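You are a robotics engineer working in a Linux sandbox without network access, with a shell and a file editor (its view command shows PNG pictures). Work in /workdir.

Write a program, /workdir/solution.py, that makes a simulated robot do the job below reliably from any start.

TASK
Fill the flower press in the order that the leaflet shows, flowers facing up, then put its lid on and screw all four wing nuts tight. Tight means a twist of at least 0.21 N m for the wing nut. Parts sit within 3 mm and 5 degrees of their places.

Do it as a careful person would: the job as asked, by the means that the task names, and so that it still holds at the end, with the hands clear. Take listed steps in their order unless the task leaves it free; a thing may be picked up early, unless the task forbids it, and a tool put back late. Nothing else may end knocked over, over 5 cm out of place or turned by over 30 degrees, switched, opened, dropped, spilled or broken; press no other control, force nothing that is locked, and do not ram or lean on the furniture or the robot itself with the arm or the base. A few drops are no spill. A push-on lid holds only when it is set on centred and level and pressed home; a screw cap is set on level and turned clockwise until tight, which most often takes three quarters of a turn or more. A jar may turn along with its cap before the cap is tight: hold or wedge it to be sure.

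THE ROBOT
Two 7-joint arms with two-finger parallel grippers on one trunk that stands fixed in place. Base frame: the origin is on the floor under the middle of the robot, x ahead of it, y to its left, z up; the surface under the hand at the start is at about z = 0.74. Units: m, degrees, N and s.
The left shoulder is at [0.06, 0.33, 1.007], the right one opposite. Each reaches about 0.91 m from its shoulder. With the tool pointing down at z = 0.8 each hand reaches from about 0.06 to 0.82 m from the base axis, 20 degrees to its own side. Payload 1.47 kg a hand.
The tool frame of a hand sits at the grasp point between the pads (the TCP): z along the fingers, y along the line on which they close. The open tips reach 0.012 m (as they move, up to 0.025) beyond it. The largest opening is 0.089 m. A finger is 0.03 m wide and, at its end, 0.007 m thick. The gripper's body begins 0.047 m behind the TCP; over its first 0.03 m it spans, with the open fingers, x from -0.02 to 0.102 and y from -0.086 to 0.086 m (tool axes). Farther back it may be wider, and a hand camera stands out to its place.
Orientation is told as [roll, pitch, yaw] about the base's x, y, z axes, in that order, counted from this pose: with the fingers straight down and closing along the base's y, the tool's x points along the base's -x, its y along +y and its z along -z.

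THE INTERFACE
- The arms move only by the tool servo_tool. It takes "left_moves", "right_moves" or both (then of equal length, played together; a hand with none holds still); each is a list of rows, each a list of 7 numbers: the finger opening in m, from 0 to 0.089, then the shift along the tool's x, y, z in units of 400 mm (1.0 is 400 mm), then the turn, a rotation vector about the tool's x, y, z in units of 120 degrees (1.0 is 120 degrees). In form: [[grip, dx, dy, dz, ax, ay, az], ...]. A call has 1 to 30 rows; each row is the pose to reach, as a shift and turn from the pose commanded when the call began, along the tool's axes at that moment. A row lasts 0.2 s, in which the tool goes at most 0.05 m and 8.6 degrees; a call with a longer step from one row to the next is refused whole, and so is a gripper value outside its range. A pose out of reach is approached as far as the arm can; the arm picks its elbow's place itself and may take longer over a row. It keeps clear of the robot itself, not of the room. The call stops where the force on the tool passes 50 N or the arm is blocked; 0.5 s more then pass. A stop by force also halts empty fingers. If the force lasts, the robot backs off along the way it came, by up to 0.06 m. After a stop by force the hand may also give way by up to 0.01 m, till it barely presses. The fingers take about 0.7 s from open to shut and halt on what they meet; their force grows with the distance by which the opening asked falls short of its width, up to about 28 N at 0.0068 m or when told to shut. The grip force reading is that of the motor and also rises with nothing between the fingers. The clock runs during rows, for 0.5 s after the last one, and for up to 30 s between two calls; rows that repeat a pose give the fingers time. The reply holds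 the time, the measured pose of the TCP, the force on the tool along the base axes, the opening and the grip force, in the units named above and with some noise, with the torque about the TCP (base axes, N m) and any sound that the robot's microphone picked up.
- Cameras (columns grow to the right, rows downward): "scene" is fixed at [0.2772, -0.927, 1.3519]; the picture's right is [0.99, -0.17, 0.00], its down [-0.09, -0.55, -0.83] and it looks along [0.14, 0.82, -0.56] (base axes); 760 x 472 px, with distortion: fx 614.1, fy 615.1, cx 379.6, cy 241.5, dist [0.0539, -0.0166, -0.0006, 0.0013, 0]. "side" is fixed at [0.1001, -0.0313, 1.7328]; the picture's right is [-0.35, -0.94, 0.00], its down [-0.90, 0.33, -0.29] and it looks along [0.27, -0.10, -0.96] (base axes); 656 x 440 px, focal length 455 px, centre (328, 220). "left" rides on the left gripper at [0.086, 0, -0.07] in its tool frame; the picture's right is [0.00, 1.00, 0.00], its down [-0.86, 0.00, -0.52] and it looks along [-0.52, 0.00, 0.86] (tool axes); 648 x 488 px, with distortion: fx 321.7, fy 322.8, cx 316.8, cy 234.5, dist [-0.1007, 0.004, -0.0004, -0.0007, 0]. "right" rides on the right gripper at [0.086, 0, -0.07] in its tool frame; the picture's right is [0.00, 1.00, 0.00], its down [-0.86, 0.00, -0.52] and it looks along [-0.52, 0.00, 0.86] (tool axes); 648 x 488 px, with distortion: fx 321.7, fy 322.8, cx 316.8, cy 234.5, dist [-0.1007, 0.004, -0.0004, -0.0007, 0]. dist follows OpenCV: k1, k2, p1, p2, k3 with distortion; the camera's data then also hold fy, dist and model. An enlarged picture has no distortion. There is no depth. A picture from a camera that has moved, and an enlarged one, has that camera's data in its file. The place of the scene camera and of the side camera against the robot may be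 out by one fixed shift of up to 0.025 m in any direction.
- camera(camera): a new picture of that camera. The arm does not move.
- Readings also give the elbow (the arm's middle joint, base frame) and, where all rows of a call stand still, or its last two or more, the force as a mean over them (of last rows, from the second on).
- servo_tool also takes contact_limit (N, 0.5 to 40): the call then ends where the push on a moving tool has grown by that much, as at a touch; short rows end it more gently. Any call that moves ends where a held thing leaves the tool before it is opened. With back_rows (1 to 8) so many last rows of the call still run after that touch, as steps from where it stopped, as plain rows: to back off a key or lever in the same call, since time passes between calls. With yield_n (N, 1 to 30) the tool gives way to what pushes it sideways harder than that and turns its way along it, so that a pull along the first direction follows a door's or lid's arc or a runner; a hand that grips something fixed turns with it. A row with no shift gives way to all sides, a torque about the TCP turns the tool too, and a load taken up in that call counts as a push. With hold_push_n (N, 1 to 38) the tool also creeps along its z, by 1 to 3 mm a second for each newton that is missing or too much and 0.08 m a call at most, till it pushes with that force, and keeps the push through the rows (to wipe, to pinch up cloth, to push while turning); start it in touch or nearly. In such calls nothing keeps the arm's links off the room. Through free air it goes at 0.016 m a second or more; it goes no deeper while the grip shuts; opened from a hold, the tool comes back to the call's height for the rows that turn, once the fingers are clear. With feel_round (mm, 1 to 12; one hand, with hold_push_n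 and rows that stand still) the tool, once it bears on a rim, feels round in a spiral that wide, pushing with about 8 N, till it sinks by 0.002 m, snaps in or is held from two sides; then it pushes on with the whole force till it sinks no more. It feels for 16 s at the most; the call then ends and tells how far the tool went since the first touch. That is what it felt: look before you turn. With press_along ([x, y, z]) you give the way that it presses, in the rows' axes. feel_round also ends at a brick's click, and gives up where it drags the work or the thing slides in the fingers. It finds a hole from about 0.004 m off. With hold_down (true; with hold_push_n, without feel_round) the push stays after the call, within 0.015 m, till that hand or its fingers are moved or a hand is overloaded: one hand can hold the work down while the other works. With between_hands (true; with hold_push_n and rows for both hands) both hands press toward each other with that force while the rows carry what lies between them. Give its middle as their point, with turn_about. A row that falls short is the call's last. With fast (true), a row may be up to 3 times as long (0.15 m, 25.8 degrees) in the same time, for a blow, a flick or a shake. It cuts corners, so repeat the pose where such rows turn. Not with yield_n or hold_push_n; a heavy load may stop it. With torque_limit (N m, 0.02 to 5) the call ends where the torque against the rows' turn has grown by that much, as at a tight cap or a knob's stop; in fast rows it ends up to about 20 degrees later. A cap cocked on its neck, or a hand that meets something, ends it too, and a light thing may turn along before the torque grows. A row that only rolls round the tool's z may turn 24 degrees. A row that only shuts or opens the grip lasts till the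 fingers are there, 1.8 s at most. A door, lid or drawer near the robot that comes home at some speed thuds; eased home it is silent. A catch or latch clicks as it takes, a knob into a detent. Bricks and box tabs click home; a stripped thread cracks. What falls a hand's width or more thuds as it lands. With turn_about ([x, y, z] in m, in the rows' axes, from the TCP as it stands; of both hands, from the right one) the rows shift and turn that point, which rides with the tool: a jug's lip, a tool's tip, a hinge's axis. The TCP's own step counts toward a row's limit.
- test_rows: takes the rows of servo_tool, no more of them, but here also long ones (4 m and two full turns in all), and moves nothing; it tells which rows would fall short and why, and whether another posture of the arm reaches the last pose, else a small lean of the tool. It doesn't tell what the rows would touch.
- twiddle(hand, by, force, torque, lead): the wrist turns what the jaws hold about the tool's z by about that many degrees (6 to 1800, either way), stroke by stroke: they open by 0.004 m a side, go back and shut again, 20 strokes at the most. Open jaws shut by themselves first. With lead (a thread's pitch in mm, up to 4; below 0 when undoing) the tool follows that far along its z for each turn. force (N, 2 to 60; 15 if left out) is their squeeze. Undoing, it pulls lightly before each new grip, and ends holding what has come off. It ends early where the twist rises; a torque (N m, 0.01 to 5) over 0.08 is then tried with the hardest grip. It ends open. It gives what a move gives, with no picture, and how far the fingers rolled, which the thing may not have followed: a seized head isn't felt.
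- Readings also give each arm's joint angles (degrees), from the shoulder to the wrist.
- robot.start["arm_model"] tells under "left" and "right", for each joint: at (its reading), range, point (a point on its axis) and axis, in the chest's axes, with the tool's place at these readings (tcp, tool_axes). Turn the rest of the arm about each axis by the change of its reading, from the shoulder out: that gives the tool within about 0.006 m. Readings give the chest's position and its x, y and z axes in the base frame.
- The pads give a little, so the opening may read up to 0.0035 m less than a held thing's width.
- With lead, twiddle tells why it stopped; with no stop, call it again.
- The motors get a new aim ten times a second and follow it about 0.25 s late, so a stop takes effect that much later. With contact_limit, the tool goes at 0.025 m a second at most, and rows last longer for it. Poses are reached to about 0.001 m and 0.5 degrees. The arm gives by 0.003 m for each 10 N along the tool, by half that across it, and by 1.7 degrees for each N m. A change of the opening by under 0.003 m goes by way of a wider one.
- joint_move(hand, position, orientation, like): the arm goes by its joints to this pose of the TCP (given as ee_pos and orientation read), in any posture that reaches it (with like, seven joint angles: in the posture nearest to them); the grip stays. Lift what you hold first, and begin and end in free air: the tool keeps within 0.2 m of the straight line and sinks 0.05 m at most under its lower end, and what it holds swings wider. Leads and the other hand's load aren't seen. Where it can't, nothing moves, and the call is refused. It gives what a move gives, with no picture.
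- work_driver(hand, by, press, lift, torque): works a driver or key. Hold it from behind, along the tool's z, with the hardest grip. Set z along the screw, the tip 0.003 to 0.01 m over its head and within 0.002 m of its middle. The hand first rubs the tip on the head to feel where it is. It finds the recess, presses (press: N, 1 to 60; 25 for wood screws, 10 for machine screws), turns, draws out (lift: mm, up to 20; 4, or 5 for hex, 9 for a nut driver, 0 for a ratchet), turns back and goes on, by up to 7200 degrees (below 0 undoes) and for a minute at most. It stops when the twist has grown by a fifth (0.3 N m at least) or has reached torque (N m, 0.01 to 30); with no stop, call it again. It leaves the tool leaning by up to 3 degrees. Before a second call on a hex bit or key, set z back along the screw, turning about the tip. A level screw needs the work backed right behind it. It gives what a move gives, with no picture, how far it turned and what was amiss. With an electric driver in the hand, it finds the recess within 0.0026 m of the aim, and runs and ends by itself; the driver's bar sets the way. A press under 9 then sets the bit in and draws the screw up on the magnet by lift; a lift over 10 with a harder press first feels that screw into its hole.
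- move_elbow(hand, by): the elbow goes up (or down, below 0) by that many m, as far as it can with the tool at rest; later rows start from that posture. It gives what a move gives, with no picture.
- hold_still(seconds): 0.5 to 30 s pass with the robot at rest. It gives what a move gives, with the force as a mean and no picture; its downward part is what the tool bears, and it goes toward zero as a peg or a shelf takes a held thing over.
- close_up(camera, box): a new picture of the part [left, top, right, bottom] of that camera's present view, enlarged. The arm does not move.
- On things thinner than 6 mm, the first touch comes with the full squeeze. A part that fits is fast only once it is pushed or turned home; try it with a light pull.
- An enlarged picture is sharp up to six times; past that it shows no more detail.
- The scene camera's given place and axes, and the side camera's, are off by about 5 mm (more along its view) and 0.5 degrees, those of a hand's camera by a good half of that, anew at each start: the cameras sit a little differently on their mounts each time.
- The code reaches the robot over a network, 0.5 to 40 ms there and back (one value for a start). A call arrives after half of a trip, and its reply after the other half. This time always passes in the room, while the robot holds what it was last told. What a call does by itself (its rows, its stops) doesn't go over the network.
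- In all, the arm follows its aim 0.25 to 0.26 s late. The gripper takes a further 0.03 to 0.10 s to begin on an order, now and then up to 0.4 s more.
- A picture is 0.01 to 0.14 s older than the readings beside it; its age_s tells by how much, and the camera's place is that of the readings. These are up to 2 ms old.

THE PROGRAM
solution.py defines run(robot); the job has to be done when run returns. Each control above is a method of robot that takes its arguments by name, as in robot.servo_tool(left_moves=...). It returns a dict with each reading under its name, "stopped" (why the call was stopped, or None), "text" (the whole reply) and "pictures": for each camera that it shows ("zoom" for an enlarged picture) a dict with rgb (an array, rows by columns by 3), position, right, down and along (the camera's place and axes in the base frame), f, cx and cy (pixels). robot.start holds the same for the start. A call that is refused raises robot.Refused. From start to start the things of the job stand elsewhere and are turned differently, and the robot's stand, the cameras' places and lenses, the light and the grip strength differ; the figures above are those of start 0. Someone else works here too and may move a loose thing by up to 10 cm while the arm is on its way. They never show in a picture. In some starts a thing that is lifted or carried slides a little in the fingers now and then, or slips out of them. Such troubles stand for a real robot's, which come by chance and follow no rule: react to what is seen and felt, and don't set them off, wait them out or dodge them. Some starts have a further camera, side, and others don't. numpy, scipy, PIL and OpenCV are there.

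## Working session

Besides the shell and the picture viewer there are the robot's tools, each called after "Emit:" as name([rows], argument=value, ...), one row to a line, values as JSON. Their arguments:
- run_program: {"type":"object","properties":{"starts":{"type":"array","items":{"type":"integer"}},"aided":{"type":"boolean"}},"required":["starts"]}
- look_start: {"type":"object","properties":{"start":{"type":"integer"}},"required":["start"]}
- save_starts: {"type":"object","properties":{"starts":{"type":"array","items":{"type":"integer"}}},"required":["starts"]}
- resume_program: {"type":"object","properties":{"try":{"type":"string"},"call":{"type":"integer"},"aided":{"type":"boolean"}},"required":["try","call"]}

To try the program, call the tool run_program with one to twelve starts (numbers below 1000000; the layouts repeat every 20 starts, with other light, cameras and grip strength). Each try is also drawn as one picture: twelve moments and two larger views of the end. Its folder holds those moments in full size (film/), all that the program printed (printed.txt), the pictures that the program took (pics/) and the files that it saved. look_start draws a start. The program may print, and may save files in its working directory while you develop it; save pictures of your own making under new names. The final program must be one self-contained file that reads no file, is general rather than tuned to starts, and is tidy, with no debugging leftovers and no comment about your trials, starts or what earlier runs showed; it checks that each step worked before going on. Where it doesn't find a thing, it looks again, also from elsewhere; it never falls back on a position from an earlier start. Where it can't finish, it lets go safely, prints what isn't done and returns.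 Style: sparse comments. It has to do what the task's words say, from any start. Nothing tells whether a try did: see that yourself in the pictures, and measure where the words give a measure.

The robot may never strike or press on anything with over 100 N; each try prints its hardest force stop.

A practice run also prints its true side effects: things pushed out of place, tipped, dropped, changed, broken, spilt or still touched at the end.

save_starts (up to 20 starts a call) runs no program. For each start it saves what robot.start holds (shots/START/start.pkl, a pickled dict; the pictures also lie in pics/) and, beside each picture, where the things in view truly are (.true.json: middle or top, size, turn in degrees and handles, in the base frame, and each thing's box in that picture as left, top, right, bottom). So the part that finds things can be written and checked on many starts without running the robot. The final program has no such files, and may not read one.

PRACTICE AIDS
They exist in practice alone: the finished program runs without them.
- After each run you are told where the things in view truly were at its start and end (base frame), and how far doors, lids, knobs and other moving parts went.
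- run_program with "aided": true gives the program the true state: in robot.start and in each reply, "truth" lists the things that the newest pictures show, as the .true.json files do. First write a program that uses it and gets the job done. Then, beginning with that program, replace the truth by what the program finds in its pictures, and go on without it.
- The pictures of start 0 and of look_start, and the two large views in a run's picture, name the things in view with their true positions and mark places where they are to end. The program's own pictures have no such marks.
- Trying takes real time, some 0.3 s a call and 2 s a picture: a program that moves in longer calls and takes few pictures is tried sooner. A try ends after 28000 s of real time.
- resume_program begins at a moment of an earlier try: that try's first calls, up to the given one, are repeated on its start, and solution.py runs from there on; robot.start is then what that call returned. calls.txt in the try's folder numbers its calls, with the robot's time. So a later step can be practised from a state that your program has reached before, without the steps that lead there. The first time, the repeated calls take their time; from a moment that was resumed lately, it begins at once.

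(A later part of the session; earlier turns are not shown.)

```bash
cd /workdir && cat src/a_core.py src/b_vision.py
```

```text
"""Fill a flower press as its leaflet shows, put its lid on and tighten the four wing nuts."""
import itertools

import cv2
import numpy as np
from scipy import ndimage
from scipy.optimize import least_squares, minimize
from scipy.spatial import KDTree
from scipy.spatial.transform import Rotation

X, Y, Z = np.eye(3)
DOWN = np.diag([-1.0, 1.0, -1.0])

# The robot
OPEN = 0.089
TIP, FINGER = 0.0242, 0.0067
WRIST = 0.247
REACH = 0.695
HIGH = 1.02
LENS = np.array([0.086, 0.0, -0.07])
SIGHT = np.array([-0.342, 0.0, 0.940])

# The kit
TABLE = 0.74
BOARD = 0.008
PLATE, PLATE_HALF = 0.009, 0.066
BOLT_AT, BOLT_HEIGHT = 0.053, 0.031
SHEET_HALF, CHAMFER = 0.06, 0.02
CARD, BLOTTER = 0.003, 0.002
PITCH, TORQUE = 0.001, 0.32
SLOT, RATE = 0.008, 22.5
CORNERS = (-1, -1), (1, 1), (1, -1), (-1, 1)


class Trouble(Exception):
    """A step did not work."""


def vec(*values):
    return np.array(values, float)


def unit(v):
    return v / np.linalg.norm(v)


def rot(axis, degrees):
    return Rotation.from_rotvec(np.radians(degrees) * unit(axis)).as_matrix()


def turn_of(R):
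    return np.degrees(Rotation.from_matrix(R).as_rotvec())


def heading(v):
    return np.degrees(np.arctan2(v[1], v[0]))


def wrap(angle, period=360):
    return (angle + period / 2) % period - period / 2


def swing(a, b):
    """The least rotation that takes direction a to direction b."""
    axis = np.cross(a, b)
    if np.linalg.norm(axis) < 1e-9:
        return np.eye(3)
    return rot(axis, np.degrees(np.arctan2(np.linalg.norm(axis), a @ b)))


def down(yaw):
    return rot(Z, yaw) @ DOWN


class Pose:
    def __init__(self, p=(0, 0, 0), R=np.eye(3)):
        self.p, self.R = np.array(p, float), np.array(R, float)

    def __matmul__(self, other):
        if isinstance(other, Pose):
            return Pose(self @ other.p, self.R @ other.R)
        return other @ self.R.T + self.p

    def __add__(self, shift):
        return Pose(self.p + shift, self.R)

    def inverse(self):
        return Pose(-self.R.T @ self.p, self.R.T)

    def slid(self, x, y, degrees=0.0, z=0.0):
        """The pose after a shift along its own axes and a turn about its own z."""
        return self @ Pose((x, y, z), rot(Z, degrees))

    @property
    def yaw(self):
        return heading(self.R[:, 0])


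class View:
    """A picture with the pose of its camera."""

    def __init__(self, picture, correction=Pose(), balance=1.0):
        self.rgb = cv2.GaussianBlur((picture["rgb"] * balance).astype(np.float32), (0, 0), 0.7)
        axes = np.array([picture["right"], picture["down"], picture["along"]]).T
        self.given = Pose(picture["position"], Rotation.from_matrix(axes).as_matrix())
        self.camera = self.given @ correction
        self.focal = vec(picture["f"], picture.get("fy", picture["f"]))
        self.centre = vec(picture["cx"], picture["cy"])
        self.dist = picture.get("dist", np.zeros(5))

    def project(self, points, camera=None):
        local = (camera or self.camera).inverse() @ points
        x, y = np.moveaxis(local[..., :2] / np.maximum(local[..., 2:], 1e-3), -1, 0)
        k1, k2, p1, p2, k3 = self.dist
        r2 = np.minimum(x * x + y * y, 2.5)
        k = 1 + r2 * (k1 + r2 * (k2 + r2 * k3))
        bent = [x * k + 2 * p1 * x * y + p2 * (r2 + 2 * x * x), y * k + p1 * (r2 + 2 * y * y) + 2 * p2 * x * y]
        return np.stack(bent, -1) * self.focal + self.centre

    def sample(self, pixels):
        """Colours at these pixels, NaN outside the picture."""
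        return cv2.remap(self.rgb, pixels.astype(np.float32), None, cv2.INTER_LINEAR, borderValue=(np.nan,) * 3)

    def flat(self, plane, half, step):
        """The picture redrawn on a plane (rows along its x, columns along its y), with the points drawn."""
        a, b = (np.arange(-h, h + step / 2, step) for h in half)
        points = plane @ np.stack(np.meshgrid(a, b, [0.0], indexing="ij"), -1)[:, :, 0]
        return self.sample(self.project(points)), points


class Arm:
    def __init__(self, robot, name):
        self.robot, self.name = robot, name
        self.side = 1 if name == "left" else -1
        self.shoulder = np.array(robot.start["chest position"]) + vec(0.06, 0.33 * self.side, 0)
        self.correction, self.balance, self.bias, self.base = Pose(), 1.0, np.zeros(3), None
        self.read(robot.start)
        self.aim, self.opening = self.pose, OPEN

    def read(self, reply):
        R = Rotation.from_euler("xyz", reply[self.name + "_orientation"], degrees=True).as_matrix()
        self.pose = Pose(reply[self.name + "_ee_pos"] + self.bias, R @ DOWN)
        self.width = reply[self.name + "_width"]
        self.force = np.array(reply[self.name + "_ft_force"])
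        self.moment = np.array(reply[self.name + "_moment"])
        self.last_joint = reply[self.name + "_joint angles"][-1]
        self.stopped = reply["stopped"]

    def stretch(self, pose):
        return np.linalg.norm(pose @ (-WRIST * Z) - self.shoulder)

    def twist(self, pose, last_joint=0.0):
        """The yaw of a tool pose, counted so that the last joint stands nearest to this angle."""
        yaw = heading((swing(pose.R[:, 2], -Z) @ pose.R @ DOWN)[:, 0])
        middle = heading(pose @ (-WRIST * Z) - self.shoulder) + (180 + last_joint) * self.side
        return middle + wrap(yaw - middle)

    def reaches(self, pose):
        wrist = pose @ (-WRIST * Z) - self.shoulder
        last_joint = self.twist(pose) - heading(wrist) - 180 * self.side
        clear = wrist[0] > 0.13 and min(np.hypot(wrist[0], wrist[1] + y) for y in (0, 0.66 * self.side)) > 0.2
        return self.stretch(pose) < REACH and clear and abs(last_joint) < 165

    def within_reach(self, pose):
        """The pose, drawn toward the shoulder as far as need be."""
        return pose + max(0, self.stretch(pose) - REACH) * unit(self.shoulder - pose @ (-WRIST * Z))

    def arrived(self, distance, degrees):
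        error = self.aim.inverse() @ self.pose
        return np.linalg.norm(error.p) < distance and np.linalg.norm(turn_of(error.R)) < degrees

    def wait(self, seconds):
        self.read(self.robot.hold_still(seconds=seconds))

    def play(self, steps, **limits):
        """Run through (pose, opening) steps; False if a call was stopped."""
        while steps:
            back, rows, last = self.aim.inverse(), [], np.zeros(3)
            for pose, opening in steps[:30]:
                step = back @ pose
                turn = turn_of(step.R)
                if np.linalg.norm(turn - last) > 90:
                    turn -= 360 * unit(turn)
                rows.append([float(v) for v in (opening, *step.p / 0.4, *turn / 120)])
                last = turn
            (self.aim, self.opening), steps = steps[len(rows) - 1], steps[len(rows):]
            self.read(self.robot.servo_tool(**{self.name + "_moves": rows}, **limits))
            if not self.stopped and not self.arrived(0.003, 2):
                self.wait(1.5)
            if self.stopped or not self.arrived(0.012, 4):
                self.aim = self.pose
                return False
            # Rows count from the commanded pose, which is only known through the measured one.
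            error, trust = self.aim.inverse() @ self.pose, 0.2 if self.arrived(0.0025, 2) else 0.9
            self.aim = self.aim @ Pose(trust * error.p, Rotation.from_rotvec(0.6 * turn_of(error.R), True).as_matrix())
        return True

    @staticmethod
    def line(start, goal, turn, step):
        def between(k):
            z = unit(start.R[:, 2] * (1 - k) + goal.R[:, 2] * k)
            return Pose(start.p + (goal.p - start.p) * k, swing(-Z, z) @ down(turn[0] + (turn[1] - turn[0]) * k))

        count = max(1, int(np.ceil(np.linalg.norm(goal.p - start.p) / step)))
        while True:
            poses = [between(k) for k in np.linspace(0, 1, count + 1)]
            largest = max(np.linalg.norm(turn_of(a.R.T @ b.R)) for a, b in zip(poses, poses[1:]))
            if largest < 8.4:
                return poses[1:]
            count = max(count + 1, int(count * largest / 8.4))

    def attempt(self, *goals, opening=None, step=0.048, rest=0, **limits):
        opening = self.opening if opening is None else opening
        poses, yaw = [self.aim], self.twist(self.aim, self.last_joint)
        for goal in goals:
            turn = self.twist(goal) - yaw
            turn = wrap(turn) if abs(wrap(turn)) < 6 else turn
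            poses += self.line(poses[-1], goal, (yaw, yaw + turn), step)
            yaw += turn
        return self.play([(pose, opening) for pose in poses[1:] + poses[-1:] * rest], **limits)

    def move(self, *goals, **options):
        if not self.attempt(*goals, **options):
            raise Trouble(f"the {self.name} arm did not get through: {self.stopped or 'out of reach'}")

    def settle(self, goal, within=0.0007, tries=5, **options):
        """Go to a pose and aim anew until the hand is measured to be there."""
        self.move(goal, rest=1, **options)
        for _ in range(tries):
            miss = self.pose.p - goal.p
            if np.linalg.norm(miss * (1, 1, 0.6)) < within:
                break
            again = Pose(self.aim.p - 0.5 * miss, goal.R)
            self.move(again + 0.002 * Z, again, rest=1)

    def touch(self, depth, force=3, step=0.001):
        """Go down until something is met; False if nothing is."""
        self.attempt(self.aim + -depth * Z, step=step, contact_limit=force)
        return bool(self.stopped)

    def press(self, force, steps=None, **limits):
        """Push lightly along the tool, standing still or through these steps."""
        self.play(steps or [(self.aim, self.opening)] * 6, hold_push_n=force, **limits)
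        self.aim = self.pose

    def grip(self, opening):
        self.play([(self.aim, opening)])

    def check_grip(self, least, most):
        if not least < self.width < most:
            self.grip(min(most + 0.02, OPEN))
            raise Trouble(f"the {self.name} hand does not hold what it should")

    def travel(self, goal, height, **options):
        """Go to a pose by a way that keeps the TCP at this height or above."""
        legs = [p + (height - p.p[2]) * Z for p in (self.aim, goal) if p.p[2] < height - 0.005]
        self.move(*legs, goal, **options)

    def viewpoint(self, target, eye, roll=None):
        """The tool pose that has the camera at eye, or as near as the arm reaches, looking at target.

        At roll 0 the camera is on the shoulder's side of the hand, at 180 on the far side."""
        while True:
            out = (eye - self.shoulder) * vec(1, 1, 0)
            turned = np.interp(np.linalg.norm(out), (0.3, 0.55), (60, 170)) if roll is None else roll
            R = down(heading(out) + self.side * turned)
            R = swing(R @ SIGHT, unit(target - eye)) @ R
            pose = Pose(eye - R @ LENS, R)
            if self.stretch(pose) < REACH:
                return pose
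            eye = eye - 0.01 * unit(out)

    def picture(self, target=None, radius=None):
        """The whole view, or an enlarged one of the ball of this radius round the target."""
        if radius is None:
            reply = self.robot.camera(camera=self.name)
            self.lens = View(reply["pictures"][self.name])
            self.lens.camera = self.pose.inverse() @ self.lens.camera
            return View(reply["pictures"][self.name], self.correction, self.balance)
        local = self.pose.inverse() @ target
        size = vec(*self.lens.rgb.shape[1::-1])
        half = np.minimum(self.lens.focal[0] * radius / np.linalg.norm(local - LENS) * vec(4 / 3, 1), size / 2 - 2)
        middle = np.clip(self.lens.project(local), half + 1, size - half - 1)
        box = [int(v) for v in (*(middle - half), *(middle + half))]
        reply = self.robot.close_up(camera=self.name, box=box)
        return View(reply["pictures"]["zoom"], self.correction, self.balance)

    def wake(self):
        """Take the hand to a known posture, and match its readings to the place given for its camera."""
        self.park()
        self.wait(0.5)
        self.bias = self.bias + self.picture().given.p - self.pose @ LENS

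    def look(self, target, eye, radius=None, roll=None, height=0.93):
        self.travel(self.viewpoint(target, eye, roll), height, opening=OPEN, rest=2)
        return self.picture(target, radius)

    def fly(self, goal, posture):
        """Go through free air to a pose, by the joints if possible, so that the arm unwinds."""
        self.travel(Pose(self.aim.p * (1, 1, 0) + max(self.aim.p[2], HIGH) * Z, self.aim.R), HIGH)
        angles = Rotation.from_matrix(goal.R @ DOWN).as_euler("xyz", degrees=True)
        try:
            self.read(self.robot.joint_move(hand=self.name, position=goal.p.tolist(), orientation=angles.tolist(),
                                            like=list(posture)))
            self.aim = goal if not self.stopped else self.pose
        except self.robot.Refused:
            self.move(goal)

    def park(self):
        place = Pose(self.shoulder + vec(0.34, 0.18 * self.side, 0.06), down(150 * self.side))
        if np.linalg.norm(self.aim.p - place.p) > 0.01:
            self.travel(Pose(place.p, swing(self.aim.R[:, 2], -Z) @ self.aim.R), 0.98)
            self.fly(place, (-28, 0, 0, 110, 0, 70, -58))


def outline(corners, z=0.0, piece=0.01, closed=True):
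    """A counter-clockwise outline as short pieces: both ends and a point 1 m out from the middle."""
    points = [vec(x, y, z) for x, y in corners]
    pieces = []
    for a, b in zip(points, points[1:] + points[:1] * closed):
        marks = np.linspace(a, b, max(1, round(np.linalg.norm(b - a) / piece)) + 1)
        pieces += [(p, q, (p + q) / 2 + unit(np.cross(b - a, Z))) for p, q in zip(marks, marks[1:])]
    return np.array(pieces)


def all_round(shape):
    return np.concatenate([shape @ rot(Z, 90 * k).T for k in range(4)])


def circle(x, y, radius, count=8):
    return [(x + radius * np.cos(a), y + radius * np.sin(a)) for a in np.arange(count) * 2 * np.pi / count]


def split(shape):
    middle = shape[:, :2].mean(1)
    return middle, shape[:, 2] - middle


FLAT = SHEET_HALF - CHAMFER
SHEET = all_round(outline([(SHEET_HALF, -FLAT), (SHEET_HALF, FLAT), (FLAT, SHEET_HALF)], closed=False))
STANDING = Pose((0, 0, SHEET_HALF), rot(Y, -90))
SIDES = all_round(outline([(PLATE_HALF, -0.035), (PLATE_HALF, 0.035)], closed=False))
STOPS = all_round(outline([(0.074, 0.045), (0.074, 0.074), (0.045, 0.074)], closed=False))
RIM = all_round(outline([(PLATE_HALF, -0.06), (PLATE_HALF, 0.06)], closed=False))
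BOLT_TIP = outline(circle(0, 0, 0.002, 12))
BOLT_TIPS = all_round(BOLT_TIP + (BOLT_AT, BOLT_AT, BOLT_HEIGHT))
HOLES = all_round(outline(circle(BOLT_AT, BOLT_AT, 0.0042, 12)[::-1]))
HELD_LID = np.concatenate([HOLES, RIM[np.abs(RIM[:, 0, 0]) > 0.065]])
BAR = outline([(0.009, -0.055), (0.009, 0.055), (-0.009, 0.055), (-0.009, -0.055)], 0.016)
WOOD = vec(1.47, 1, 0.62)
FLOWERS = {"pansy": vec(0, -1, 1), "fern": vec(-1, 1, 0), "marigold": vec(1, 0, -1)}
< truncated lines 352-359 >
...ef wood_edge(inner, outer):
    return np.clip((warmth(inner) - warmth(outer)) / 0.3, -1, 1)


def dark_edge(inner, outer):
    return (inner[..., 0] - outer[..., 0]) / (inner[..., 0] + outer[..., 0] + 20)


def any_edge(inner, outer):
    change = np.linalg.norm(inner - outer, axis=-1) / (np.linalg.norm(inner + outer, axis=-1) + 40)
    return change / (change + 0.03)


def scan(view, pose, shape, spread, step, edge, count=1):
    """The best (score, pose) pairs on a grid of shifts and turns, by the contrast across an outline."""
    middle, normal = split(shape)
    probes = np.stack([middle - 0.8 * step * normal, middle + 0.8 * step * normal])
    xs, ys, turns = (np.linspace(-s, s, 2 * int(np.ceil(s / d)) + 1)
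                     for s, d in zip(spread, (step, step, np.degrees(step / 0.06))))
    scores = np.zeros((len(xs), len(ys), len(turns)))
    for (i, x), (k, turn) in itertools.product(enumerate(xs), enumerate(turns)):
        points = (pose.slid(x, 0, turn) @ probes)[:, None] + ys[:, None, None] * pose.R[:, 1]
        inner, outer = map(view.sample, view.project(points))
        scores[i, :, k] = np.nan_to_num(edge(inner, outer)).mean(1)
    found = []
    for _ in range(count):
        i, j, k = np.unravel_index(scores.argmax(), scores.shape)
        found.append((scores[i, j, k], pose.slid(xs[i], ys[j], turns[k])))
        scores[np.hypot(xs[:, None] - xs[i], ys - ys[j]) < 0.04] = -1
    return found


def trace(view, shape, reach):
    """Where the sharpest edge crosses each piece: which pieces have one, its pixel, its normal in m per pixel."""
    middle, ends = split(shape)[0], view.project(shape[:, :2])
    tangent = ends[:, 1] - ends[:, 0]
    side = tangent[:, ::-1] * (1, -1) / np.linalg.norm(tangent, axis=1, keepdims=True)
    scale = np.linalg.norm(middle - view.camera.p, axis=1, keepdims=True) / view.focal[0]
    across = np.linspace(-1, 1, 41) * np.maximum(reach / scale, 5)
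    strips = np.linspace(ends[:, 0], ends[:, 1], 9)[1:-1, :, None] + across[..., None] * side[:, None]
    slope = np.linalg.norm(np.gradient(np.mean([view.sample(s) for s in strips], 0), axis=1), axis=-1)
    slope = ndimage.gaussian_filter1d(np.nan_to_num(slope), 1.5, axis=1)
    peak = slope.argmax(1)
    near = np.abs(np.arange(41) - peak[:, None]) <= 6
    weight = np.maximum(slope - 0.7 * slope.max(1, keepdims=True), 0) * near + 1e-9
    seen = (peak > 2) & (peak < 38) & (slope.max(1) > 1.5 * np.median(slope, 1)) & (slope.min(1) > 0)
    spot = ends.mean(1) + side * ((weight * across).sum(1) / weight.sum(1))[:, None]
    return seen, spot[seen], (side * scale)[seen]


def refine(view, pose, shape, reach):
    """The pose that lays an outline, slightly grown or shrunk, on the picture's edges; the share that agrees."""
    for width in (reach, 0.6 * reach):
        seen, pixels, normals = trace(view, pose @ shape, width)
        if seen.sum() < 8:
            return pose, 0.0
        middle, outward = split(shape[seen])

        def misses(d):
            points = pose.slid(d[0] / 1000, d[1] / 1000, d[2]) @ (middle + outward * d[3] / 1000)
            return np.append(1000 * ((view.project(points) - pixels) * normals).sum(1), 0.3 * d[3])

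        fit = least_squares(misses, least_squares(misses, np.zeros(4), loss="soft_l1", f_scale=0.3).x,
                            loss="cauchy", f_scale=0.2)
        pose = pose.slid(fit.x[0] / 1000, fit.x[1] / 1000, fit.x[2])
    return pose, (np.abs(fit.fun[:-1]) < 1500 * np.linalg.norm(normals, axis=1)).sum() / len(shape)


def locate(view, guess, shape, shift, turn, step=0.001, edge=any_edge):
    pose = scan(view, guess, shape, (shift, shift, turn), step, edge)[0][1]
    return refine(view, pose, shape, min(2.5 * step, 0.001 + step))


def follow_slide(view, tool, held, shape):
    """The pose in the hand of a thing that may have slid between the fingers; the share of edges that agrees."""
    pads = tool @ Pose(R=rot(X, 90))
    thing = pads.inverse() @ tool @ held
    shape = thing @ shape
    slid, agreed = locate(view, pads, shape[shape[:, 0, 0] > -0.03], 0.02, 8)
    return tool.inverse() @ slid @ thing, agreed


def find_base(view):
    """The pose of the top of the press's base, known by the stops at its corners."""
    area = Pose((0.52, -0.05, TABLE + BOARD + PLATE))
    shape = np.concatenate([SIDES, STOPS])
    rough = [pose for _, pose in scan(view, area, shape[::2], (0.25, 0.4, 45), 0.005, wood_edge, 4)]
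    score, pose = max((scan(view, pose, shape, (0.006, 0.006, 5), 0.002, wood_edge)[0] for pose in rough),
                      key=lambda found: found[0])
    return pose if score > 0.3 else None


def far_sides(view, base):
    """The top edges of the base that stand against the board in this view."""
    middle, normal = split(SIDES)
    return SIDES[((base.inverse() @ view.camera.p - middle) * normal).sum(1) < 0]


def calibrate(views, base, height_doubt):
    """The error of a hand camera's mount and the pose of the base, from views of the base."""
    def unpack(d):
        mount = Pose(d[:3] / 1000, Rotation.from_rotvec(d[3:6], degrees=True).as_matrix())
        return mount, base.slid(d[6] / 1000, d[7] / 1000, d[8], d[9] / 1000), vec(1 + d[10] / 66, 1 + d[10] / 66, 1)

    def misses(d):
        mount, pose, size = unpack(d)
        parts = [((view.project(pose @ (middle * size), view.given @ mount) - pixels) * normals).sum(1)
                 for view, (middle, pixels, normals) in zip(views, edges)]
        miss = 1000 * np.concatenate(parts)
        doubt = d / (2, 2, 3, 0.2, 0.2, 0.2, 20, 20, 20, height_doubt, 0.3)
        return np.concatenate([miss / (1 + (miss / outlier) ** 2) ** 0.4, 0.25 * doubt])

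    shape = np.concatenate([SIDES, STOPS])
    poses = [scan(view, base, shape, (0.014, 0.014, 4), 0.001, wood_edge)[0][1] for view in views]
    d = np.zeros(11)
    for reach, outlier in ((0.003, 3.0), (0.0015, 0.4)):
        edges = []
        for view, pose in zip(views, poses):
            sides = far_sides(view, pose)
            seen, pixels, normals = trace(view, pose @ sides, reach)
            edges.append((split(sides)[0][seen], pixels, normals))
        fit = least_squares(misses, d)
        d = fit.x
        mount, pose, _ = unpack(d)
        poses = [pose] * len(views)
        for view in views:
            view.camera = view.given @ mount
    if (np.abs(fit.fun[:-11]) < 0.3).sum() < 12 * len(views):
        raise Trouble("the base of the press is not seen clearly")
    return mount, pose


def colour_balance(views, base):
    """The gains that give the wood of the base its usual colour."""
    wood = np.nanmedian([view.flat(base, (0.04, 0.04), 0.004)[0] for view in views], (0, 1, 2))
    return WOOD * wood[1] / wood


def read_leaflet(view, base):
    """The flowers in the order of the leaflet's steps."""
    slant = base @ Pose((0.29, 0, 0.116), rot(Y, -54) @ rot(Z, 180))
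    page = np.nan_to_num(view.flat(slant, (0.19, 0.33), 0.002)[0])
    blooms = {}
    for name, tint in FLOWERS.items():
        colour = cv2.GaussianBlur((page @ tint).astype(np.float32), (0, 0), 2.5)
        around = np.max([ndimage.shift(colour, step, order=1, mode="nearest") for step in circle(0, 0, 11)[1:]], 0)
        blooms[name] = ndimage.maximum_filter(colour - around, 21) / max((colour - around).max(), 8)

    def match(order):
        cells = [ndimage.shift(blooms[name], np.negative(cell), order=0) for name, cell in zip(order, FLOWER_CELLS)]
        return np.min(cells, 0).max()

    *_, second, best = sorted(itertools.permutations(FLOWERS), key=match)
    return best if match(best) > max(0.5, 1.3 * match(second)) else None


def kind_of(view, sheet):
    """"card" or the name of the flower on a sheet's upper face."""
    face, _ = view.flat(sheet, (0.05, 0.05), 0.002)
    middle, border = face[8:-8, 8:-8].reshape(-1, 3), face[10:-10, [0, 1, -2, -1]].reshape(-1, 3)
    paper = np.nanmedian(border, 0)
    if warmth(paper) > 0.22:
        return "card"
    shade = np.nan_to_num(middle / paper, nan=1)
    ink = shade[shade.min(1) < 0.7]
    if len(ink) < 0.2 * len(shade):
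        return None
    pansy, fern, marigold = np.array(list(FLOWERS.values())) @ ink.T / (ink.sum(1) + 0.3)
    shares = {"pansy": np.mean(pansy > 0.1), "fern": 0.7 * np.mean(fern > 0.03),
              "marigold": np.mean((marigold > 0.15) & (fern < -0.05))}
    return max(shares, key=shares.get) if max(shares.values()) > 0.25 else None


def find_sheets(view, area, spread):
    """The sheets that stand on edge in this area of the board: (kind, pose of the sheet)."""
    shape, sheets = STANDING @ SHEET, []
    for score, rough in scan(view, area, shape, spread, 0.003, any_edge, 6):
        foot, agreed = locate(view, rough, shape[shape[:, 0, 2] > 0.035], 0.004, 4)
        kind = kind_of(view, foot @ STANDING) if score > 0.6 and agreed > 0.7 else None
        if kind and all(np.linalg.norm((foot @ STANDING).p - other.p) > 0.04 for _, other in sheets):
            sheets.append((kind, foot @ STANDING))
    return sheets


def find_lid(view, area, spread, base):
    """The pose of the lid's top, its y along the bar."""
    for score, rough in scan(view, area, RIM[::2], (*spread, 45), 0.005, wood_edge, 3):
        if score > 0.7 and np.linalg.norm(rough.p - base.p) > 0.1:
            lid = scan(view, rough, RIM, (0.008, 0.008, 6), 0.0015, wood_edge)[0][1]
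            lid = refine(view, lid, RIM, 0.0025)[0]
            ways = [lid.slid(0, 0, turn) for turn in (0, 90)]
            return max(ways, key=lambda way: scan(view, way, BAR, (0.002, 0.002, 0), 0.001, any_edge)[0][0])
    return None


WING = vec((6, 1), (14, 8), (15, 10), (15, 14.8), (13.7, 16.6), (10.4, 17), (8, 15.5), (5.3, 8)) / 1000
NUT = [np.array([(x, y, z) for x, y in circle(0, 0, 0.0063, 16) for z in (0, 0.0076)]),
       *(np.array([(side * u, y, v) for u, v in WING for y in (-0.0014, 0.0014)]) for side in (1, -1))]
NUT_MIDDLE, WING_TIPS = vec(0, 0, 0.008), vec(0, 0, 0.0124)


def yellowness(rgb):
    return (rgb[..., 1] - rgb[..., 2]) / (np.abs(rgb[..., 0] - rgb[..., 2]) + 5)


def brass(view):
    rgb = view.rgb
    metal = np.clip((warmth(rgb) - 0.2) / 0.14, 0, 1) * np.clip((yellowness(rgb) - 0.43) / 0.07, 0, 1)
    bright = rgb[..., 1] - np.median(rgb[..., 1])
    glint = ((rgb[..., 1] > 235) & (bright > 40)) | ((yellowness(rgb) > 0.72) & (warmth(rgb) > 0.05) & (bright > 25))
    return cv2.resize(np.maximum(metal, glint), None, fx=0.5, fy=0.5, interpolation=cv2.INTER_AREA)


def silhouette(view, parts, size):
    image = np.zeros(size, np.uint8)
    for part in parts:
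        pixels = np.clip((view.project(part) - 0.5) * 8, -1e5, 1e5).astype(np.int32)
        cv2.fillConvexPoly(image, cv2.convexHull(pixels), 255, cv2.LINE_AA, 4)
    return image.astype(np.float32) / 255


def nut_match(views, masks, pose, margin=13):
    """From 0 to 1, how well the brass in the pictures fills a nut's shape and ends at its border."""
    total = 0.0
    for view, mask in zip(views, masks):
        inside = silhouette(view, [pose @ part for part in NUT], mask.shape)
        border = cv2.dilate(inside, np.ones((margin, margin))) - inside
        total += (inside * mask).sum() / (inside.sum() + (border * mask).sum() + 1)
    return total / len(views)


def blob_middle(views, masks, near):
    """The point where the patches of brass nearest to a point meet in these views."""
    crosses, sides = [], []
    for view, mask in zip(views, masks):
        solid = ndimage.binary_opening(ndimage.binary_closing(mask > 0.7, iterations=3), iterations=3)
        _, _, stats, centres = cv2.connectedComponentsWithStats(solid.astype(np.uint8))
        longest, area = stats[:, 2:4].max(1), stats[:, 4]
        pixels = 2 * centres[(area > 200) & (area > 0.12 * longest ** 2) & (longest < 160)] + 0.5
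        if not len(pixels):
            return near
        pixel = pixels[np.linalg.norm(pixels - view.project(near), axis=1).argmin()]
        ray = unit(view.camera.R @ np.append((pixel - view.centre) / view.focal, 1))
        crosses.append(np.eye(3) - np.outer(ray, ray))
        sides.append(crosses[-1] @ view.camera.p)
    return np.linalg.solve(np.sum(crosses, 0), np.sum(sides, 0))


def fit_nut(views, near):
    """The pose of a nut (origin under the hub, x along the wings) that lies near this point, and the match."""
    def pose_of(d):
        R = rot(Z, 5 * d[3]) @ rot(X, 5 * d[4]) @ rot(Y, 5 * d[5])
        return Pose(middle + d[:3] / 1000 - R @ NUT_MIDDLE, R)

    def improve(d, size, rounds):
        corners = d + size * np.vstack([np.zeros(6), np.eye(6)])
        fit = minimize(lambda d: -nut_match(views, masks, pose_of(d)), d, method="Nelder-Mead",
                       options={"initial_simplex": corners, "maxfev": rounds, "xatol": 0.05})
        return fit.fun, fit.x

    masks = [brass(view) for view in views]
    middle, results = blob_middle(views, masks, near), []
    for lean, span in ((0, 180), (90, 360), (119, 360)):
        guesses = [vec(0, 0, 0, yaw / 5, lean / 5, 0) for yaw in range(0, span, 10)]
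        results.append(improve(max(guesses, key=lambda d: nut_match(views, masks, pose_of(d))), 1.5, 250))
    pose = pose_of(improve(min(results, key=lambda result: result[0])[1], 0.8, 400)[1])
    return pose, nut_match(views, masks, pose, 37)


def brass_spots(view, plane, half):
    """Small lone patches of brass on a plane as (score, point), and all points of brass or wood."""
    image, points = view.flat(plane, half, 0.001)
    image = np.nan_to_num(image)
    warm = np.clip((warmth(image) - 0.1) / 0.2, 0, 1)
    glint = (yellowness(image) > 0.72) & (warmth(image) > 0.08)
    metal = np.maximum(warm * np.clip((yellowness(image) - 0.46) / 0.08, 0, 1), glint).astype(np.float32)
    distance = np.hypot(*np.mgrid[-24:25, -24:25])
    core, ring = (mask / mask.sum() for mask in (distance < 7.5, (distance > 17) & (distance < 24)))
    score = cv2.filter2D(metal, -1, core - 1.5 * ring, borderType=cv2.BORDER_CONSTANT)
    peaks = (score == ndimage.maximum_filter(score, 25)) & (score > 0.2)
    return list(zip(score[peaks], points[peaks])), points[::2, ::2][warm[::2, ::2] > 0.9]


def nut_on_bolt(view, base, corner):
    """The heading of the wings of the nut on this bolt, or None if it bears no nut."""
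    def brass_at(points):
        rgb = view.sample(view.project(bolt @ points))
        return np.nan_to_num(np.clip((yellowness(rgb) - wood) / 0.12, 0, 1) * (warmth(rgb) > 0.2))

    bolt = base.slid(*np.multiply(corner, BOLT_AT), z=BOLT_HEIGHT)
    wood = np.nanmedian(yellowness(view.flat(base.slid(0, 0, z=0.024), (0.04, 0.04), 0.004)[0]))
    if brass_at(np.array([[(x, y, 0.003) for x, y in circle(0, 0, 0.005, 24)]])).mean() < 0.5:
        return None
    wings = np.array([(u, y, 0.011) for u in np.linspace(-0.014, 0.014, 15) for y in (-0.001, 0, 0.001) if abs(u) > 0.007])
    fill = brass_at(np.array([wings @ rot(Z, yaw).T for yaw in range(180)])).mean(1)
    return base.yaw + ndimage.gaussian_filter1d(fill, 4, mode="wrap").argmax()
```

```bash
cd /workdir && sed -n 1,310p src/c_job.py
```

```text
def hand_points(opening):
    """Points on the outside of a gripper, in its tool frame."""
    w = opening / 2
    layers = [(-0.015, 0.015, w, TIP), (-0.015, 0.015, w + FINGER, TIP), (-0.015, 0.015, w + 0.0135, 0.0145),
              (-0.015, 0.015, w + 0.018, -0.01), (-0.02, 0.02, 0.053 + 0.75 * w, -0.039), (-0.042, 0.042, 0.052, -0.06),
              (-0.04, 0.112, 0.03, -0.07), (-0.063, 0.112, 0.035, -0.09), (-0.06, 0.06, 0.06, -WRIST)]
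    return np.array([(x, side * y, z) for back, front, y, z in layers for x in np.linspace(back, front, 7)
                     for side in (1, -1)])


def pinched(tool, thing, axis):
    """The pose of a thing in the hand, once the fingers have centred it and turned this axis of it to theirs."""
    held = tool.inverse() @ thing
    across = held.R @ axis
    return Pose(held.p * (1, 0, 1), swing(across, np.sign(across[1]) * Y) @ held.R)


def pinched_nut(tool, nut):
    return pinched(tool, nut, Y if tilt(nut) < 45 else X)


def leaning(tool, toward, degrees):
    """A tool pose tipped about its finger tips, so that the wrist moves this way."""
    R = rot(np.cross(Z, toward), degrees) @ tool.R
    return Pose(tool @ (TIP * Z) - TIP * R[:, 2], R)


def rolling(start, degrees, opening, rate):
    """Steps that turn a hand clockwise, following the thread."""
    return [(start.slid(0, 0, turn, PITCH * max(turn, 0) / 360), opening)
            for turn in np.linspace(0, degrees, int(np.ceil(abs(degrees) / rate)) + 1)[1:]]


def tilt(pose):
    return np.degrees(np.arccos(np.clip(pose.R[2, 2], -1, 1)))


class Job:
    def __init__(self, robot):
        self.robot = robot
        self.arms = self.right, self.left = Arm(robot, "right"), Arm(robot, "left")
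        self.base = None
        self.stack = 0.0
        self.fetcher = {"card": self.left}
        self.holders, self.spots, self.tried = [], [], []
        self.clutter = self.obstacles = None
        self.survey_offsets = itertools.cycle((0.02, 0.1, -0.04))
        self.wings, self.turned, self.twists = {}, dict.fromkeys(CORNERS, 0.0), dict.fromkeys(CORNERS, 0.0)

    def other(self, arm):
        return self.left if arm is self.right else self.right

    def nearest(self, point):
        return min(self.arms, key=lambda arm: np.linalg.norm(point - arm.shoulder))

    def use(self, arm):
        self.other(arm).park()
        return arm

    def let_go(self):
        """Set down what the hands hold, and lift them clear."""
        self.wings = {}
        for arm in self.arms:
            if arm.opening == 0 and arm.width > 0.001:
                arm.touch(0.3, 3, 0.005)
            if arm.aim.p[2] < 0.88:
                arm.grip(min(arm.width + 0.015, OPEN))
                arm.attempt(Pose(arm.aim.p * (1, 1, 0) + 0.9 * Z, arm.aim.R), step=0.02)

    def retry(self, step, *arguments, tries=3):
        for left in reversed(range(tries)):
            try:
                return step(*arguments)
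            except Trouble:
                if not left:
                    raise
                self.let_go()

    def find_press(self):
        for arm in self.arms:
            arm.wake()
        for arm, x, y in (self.right, 0.33, -0.15), (self.right, 0.45, -0.05), (self.left, 0.38, 0.15):
            self.base = find_base(self.use(arm).look(vec(x + 0.17, y, TABLE), vec(x, y, 1.19), roll=30))
            if self.base:
                return
        raise Trouble("the press was not found")

    def gauge(self, arm):
        """Calibrate a hand's camera on the base of the press, whose height is found by touch."""
        self.use(arm)
        centre, s = self.base.p, arm.side
        eyes = (-0.17, 0.03 * s, 0.27), (-0.02, 0.12 * s, 0.29), (0, 0, 0.26), (-0.03, -0.08 * s, 0.34)
        views = [arm.look(centre, centre + eye, 0.1, roll) for eye, roll in zip(eyes, (30, 110, 190, 260))]
        base = calibrate(views, self.base, 5)[1]
        above = Pose(base @ vec(-0.03, 0.03 * s, TIP + 0.008), down(180))
        if arm.reaches(above + 0.05 * Z):
            arm.travel(above, 0.9, opening=0)
            if not arm.touch(0.018):
                raise Trouble("the base of the press was not felt")
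            base.p[2] = arm.pose.p[2] - TIP
            arm.move(arm.aim + 0.1 * Z)
        else:
            base.p[2] = centre[2]
        arm.correction, arm.base = calibrate(views, base, 0.2)
        arm.balance, self.base = colour_balance(views, arm.base), arm.base

    def read_order(self):
        arm, centre = self.use(self.right), self.base.p
        for eye in (-0.08, 0, 0.36), (-0.05, -0.08, 0.32), (-0.14, 0.06, 0.4):
            order = read_leaflet(arm.look(centre + (0.29, 0, 0.12), centre + eye, roll=30), arm.base)
            if order:
                return [kind for flower in order for kind in ("card", flower)]
        raise Trouble("the leaflet could not be read")

    def overhead(self, arm):
        """A picture of the press from straight above, by which its place is brought up to date."""
        view = self.use(arm).look(arm.base.p, arm.base.p + 0.27 * Z, 0.11)
        base, agreed = locate(view, arm.base, BOLT_TIPS, 0.008, 2.5, 0.0005)
        shift = arm.base.inverse() @ base
        if agreed > 0.4 + 40 * np.linalg.norm(shift.p):
            for each in self.arms:
                each.base = each.base @ shift
        return view

    # The sheets

    def find_sheet(self, kind, count):
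        """The arm on whose side this kind of sheet stands, and the pose of the farthest of them."""
        first = self.fetcher.get(kind, self.right)
        for arm in first, self.other(first):
            area, sheets = self.use(arm).base.slid(0, 0.26 * arm.side, z=-PLATE), []
            for eye in (-0.22, 0, 0.37), (-0.17, 0.06 * arm.side, 0.37), (-0.26, -0.04 * arm.side, 0.35):
                view = arm.look(area @ vec(-0.04, 0, 0.06), area @ vec(*eye), 0.19, roll=45)
                found = [pose for name, pose in find_sheets(view, area, (0.16, 0.15, 0)) if name == kind]
                sheets = max(sheets, found, key=len)
                if len(sheets) >= count:
                    break
            if sheets:
                self.fetcher[kind] = arm
                return arm, max(sheets, key=lambda pose: pose.p[0])
        raise Trouble(f"no {kind} stands in a holder")

    def tilted_place(self, arm, thickness):
        """The line on which a sheet's far edge is set down, and the sheet's pose as it gets there."""
        hinge = arm.base.slid(0, -arm.side * (SHEET_HALF - 0.002), z=self.stack)
        return hinge, hinge @ Pose(R=rot(X, 25 * arm.side)) @ Pose((0, arm.side * SHEET_HALF, thickness / 2))

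    def sheet_grip(self, arm, sheet):
        """A tool pose at the outer edge of a standing sheet, such that the press is in reach too."""
        def grip(slant, lower):
            R = rot(Z, -s * slant) @ np.array([X, s * Z, -s * Y]).T
            return Pose(vec(-lower, s * (SHEET_HALF - 0.012), 0) - TIP * R[:, 2], R)

        s, place = arm.side, self.tilted_place(arm, 0)[1]
        ways = [(22, 0), (26, 0), (26, 0.01), (30, 0.01), (30, 0.02), (34, 0.02)]
        if arm.base.p[1] * s <= 0:
            ways = [(8, 0), (14, 0), (14, 0.01)] + ways
        return sheet @ min((grip(*way) for way in ways),
                           key=lambda grip: max(REACH, arm.stretch(sheet @ grip), arm.stretch(place @ grip)))

    def take_sheet(self, kind, count):
        """Pinch a standing sheet and lift it; the arm, and the sheet's pose in the hand."""
        arm, sheet = self.find_sheet(kind, count)
        grasp = self.sheet_grip(arm, sheet)
        arm.fly(arm.within_reach(Pose(grasp.p * (1, 1, 0) + HIGH * Z, grasp.R)), (-35, 20, 10, 115, 50, 100, -142))
        arm.move(Pose(grasp.p * (1, 1, 0) + (sheet.p[2] + 0.085) * Z, grasp.R), opening=0.026)
        arm.move(grasp, step=0.005, rest=1, contact_limit=6)
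        arm.grip(0)
        arm.check_grip(0.0005, 0.005)
        held = pinched(arm.pose, sheet, Z)
        self.holders.append(sheet.p[:2])
        arm.move(arm.aim + 0.04 * Z, step=0.01)
        return arm, held

    def hover(self, arm, thickness):
        return self.tilted_place(arm, thickness)[1] + vec(0, 0.007 * arm.side, 0.057 - self.stack / 2)

    def carry_sheet(self, arm, held, thickness):
        """Take a sheet to above the press, and tip it face up on the first part of the way."""
        start, hover = (arm.aim @ held).p, self.hover(arm, thickness)
        ways = [Pose(start + (hover.p - start) * (0.2, share, 1) + 0.015 * X, hover.R) for share in (0.35, 0.5, 0.7)]
        ways = [tool for tool in (way @ held.inverse() for way in ways) if arm.stretch(tool) < REACH]
        arm.move(*ways[:1], hover @ held.inverse())

    def see_in_hand(self, arm, held, thickness):
        watcher = self.other(arm)
        frame = watcher.base @ arm.base.inverse() @ arm.pose
        face = (frame @ held).slid(0, 0, z=thickness / 2)
        for eye in (-0.05, -0.14 * arm.side, 0.25), (-0.12, -0.1 * arm.side, 0.24):
            view = watcher.look(face.p, face.p + eye, 0.11, roll=60)
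            seen, agreed = locate(view, scan(view, face, SHEET, (0.03, 0.02, 24), 0.002, any_edge)[0][1], SHEET, 0.003, 3)
            if agreed > 0.6:
                return frame.inverse() @ seen.slid(0, 0, z=-thickness / 2)
        raise Trouble("the sheet is not seen in the hand")

    def lay_sheet(self, arm, held, thickness):
        """Set the sheet's far edge down between the bolts, then lower the near edge on one finger."""
        s = arm.side
        hinge, tilted = self.tilted_place(arm, thickness)
        clear = s * 0.007 * Y
        tool = tilted @ held.inverse()
        arm.move(tool + clear + 0.04 * Z)
        arm.move(tool + clear + 0.005 * Z, step=0.005, contact_limit=4)
        arm.move(tool + 0.003 * Z, step=0.003)
        arm.move(tool, step=0.002)
        self.lower_edge(arm, hinge, thickness)
        arm.move(arm.aim + s * 0.01 * Y, step=0.002)
        arm.move(arm.aim + vec(0, s * 0.01, 0.03), step=0.015)
        arm.move(arm.aim + 0.12 * Z)

    def lower_edge(self, arm, hinge, thickness):
        s, start = arm.side, arm.aim.R
        pointing = hinge.R @ rot(X, 50 * s) @ (-s * Y)
        turn = turn_of(start.T @ np.array([hinge.R[:, 0], np.cross(pointing, hinge.R[:, 0]), pointing]).T)
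        last = np.degrees(max(0.0097 - self.stack, 0.0037) / (2 * SHEET_HALF))
        lower, steps = -np.sign(start[2, 1]), []
        along, reach, _ = rot(X, -25 * s) @ (hinge.inverse() @ (arm.aim @ (TIP * Z)))
        overlap = 2 * SHEET_HALF - s * reach
        for k in np.linspace(0, 1, 13)[1:]:
            R = start @ rot(turn, min(1, 1.5 * k) * np.linalg.norm(turn))
            edge = hinge @ (rot(X, s * (25 + (last - 25) * k)) @ vec(along, 2 * s * SHEET_HALF, 0))
            opening = thickness + (0.018 - thickness) * min(1, 2 * k)
            tip = edge + unit(R[:, 2] * (0, 1, 1)) * (overlap + (0.003 - overlap) * k)
            steps.append((Pose(tip - R @ vec(0, lower * opening / 2, TIP), R), opening))
        arm.play(steps)

    def see_top(self, arm, kind):
        """The pose of the top sheet against its place."""
        view = self.overhead(arm)
        place = arm.base.slid(0, 0, z=self.stack)
        sheet, agreed = locate(view, place, SHEET, 0.006, 6, 0.0005)
        if agreed < 0.35 or kind_of(view, sheet) != kind:
            raise Trouble(f"the {kind} does not lie face up in the press")
        off = place.inverse() @ sheet
        if np.linalg.norm(off.p) > 0.0033 or abs(off.yaw) > 5:
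            raise Trouble(f"the {kind} lies off its place")
        return off

    def add_sheet(self, kind, count):
        thickness = CARD if kind == "card" else BLOTTER
        arm, held = self.retry(self.take_sheet, kind, count)
        self.carry_sheet(arm, held, thickness)
        self.lay_sheet(arm, self.see_in_hand(arm, held, thickness), thickness)
        self.stack += thickness
        self.see_top(self.other(arm), kind)

    # The lid

    def overviews(self, back):
        for arm, y in (self.left, 0.28), (self.driver, 0), (self.right, -0.28):
            area = arm.base.slid(-0.025, y)
            yield arm, area, self.use(arm).look(area.p, area @ vec(-back, 0, 0.4))

    def find_lid(self):
        for back in 0.02, 0.12:
            for arm, area, view in self.overviews(back):
                lid = find_lid(view, area, (0.22, 0.26), arm.base)
                if lid:
                    return lid
        raise Trouble("the lid was not found")

    def lid_plan(self, lid):
        """An arm, and a pose of its hand on the lid that reaches both the lid and the press."""
        for lean, arm, flip in itertools.product((0, 8, -8, 15, -15, 22, -22), self.arms, (90, -90)):
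            grip = leaning(Pose((0, 0, TIP + 0.003 + 0.015 * np.sin(np.radians(abs(lean)))), down(flip)), Y, lean)
            for place in (arm.base.slid(0, 0, turn, self.stack + PLATE) for turn in (0, 180)):
                if arm.reaches((lid + 0.05 * Z) @ grip) and arm.reaches((place + 0.04 * Z) @ grip):
                    return arm, grip, place
        raise Trouble("the lid is out of reach")

    def take_lid(self):
        rough = self.find_lid()
        arm = self.use(self.lid_plan(rough)[0])
        area = Pose(vec(*rough.p[:2], arm.base.p[2]), arm.base.R)
        lid = find_lid(arm.look(area.p, area.p + 0.27 * Z, 0.11), area, (0.02, 0.02), arm.base)
        if not lid:
            raise Trouble("the lid is no longer where it was")
        arm, grip, place = self.lid_plan(lid)
        self.use(arm).travel(lid @ grip + 0.035 * Z, 0.93, opening=0.045)
        arm.move(lid @ grip, step=0.005, rest=1, contact_limit=6)
        arm.grip(0)
        arm.check_grip(0.013, 0.02)
        held = pinched(arm.pose, lid, X)
        arm.move(arm.aim + 0.02 * Z, step=0.008)
        return arm, held, place

    def lower_lid(self, arm, held, place):
        for doubt in 0.0025, 0, 0:
            arm.travel((place + 0.035 * Z) @ held.inverse(), 0.85, rest=2)
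            seen, agreed = follow_slide(arm.picture(), arm.pose, held, HELD_LID)
            if agreed > 0.45 and np.linalg.norm(seen.p - held.p) > doubt:
                held = seen
            arm.settle((place + (BOLT_HEIGHT - self.stack + 0.003) * Z) @ held.inverse())
            arm.touch(BOLT_HEIGHT - self.stack + 0.006, 5, 0.002)
            if (arm.pose @ held).p[2] > place.p[2] + 0.003:
                arm.press(10, [(arm.aim, 0)] * 15)
            arm.check_grip(0.013, 0.02)
            if (arm.pose @ held).p[2] < place.p[2] + 0.003:
                return
        raise Trouble("the lid does not go over the bolts")

    def add_lid(self):
        self.overhead(self.driver)
        arm, held, place = self.retry(self.take_lid)
        self.lower_lid(arm, held, place)
        arm.grip(0.045)
        arm.move(arm.aim + 0.08 * Z)
```

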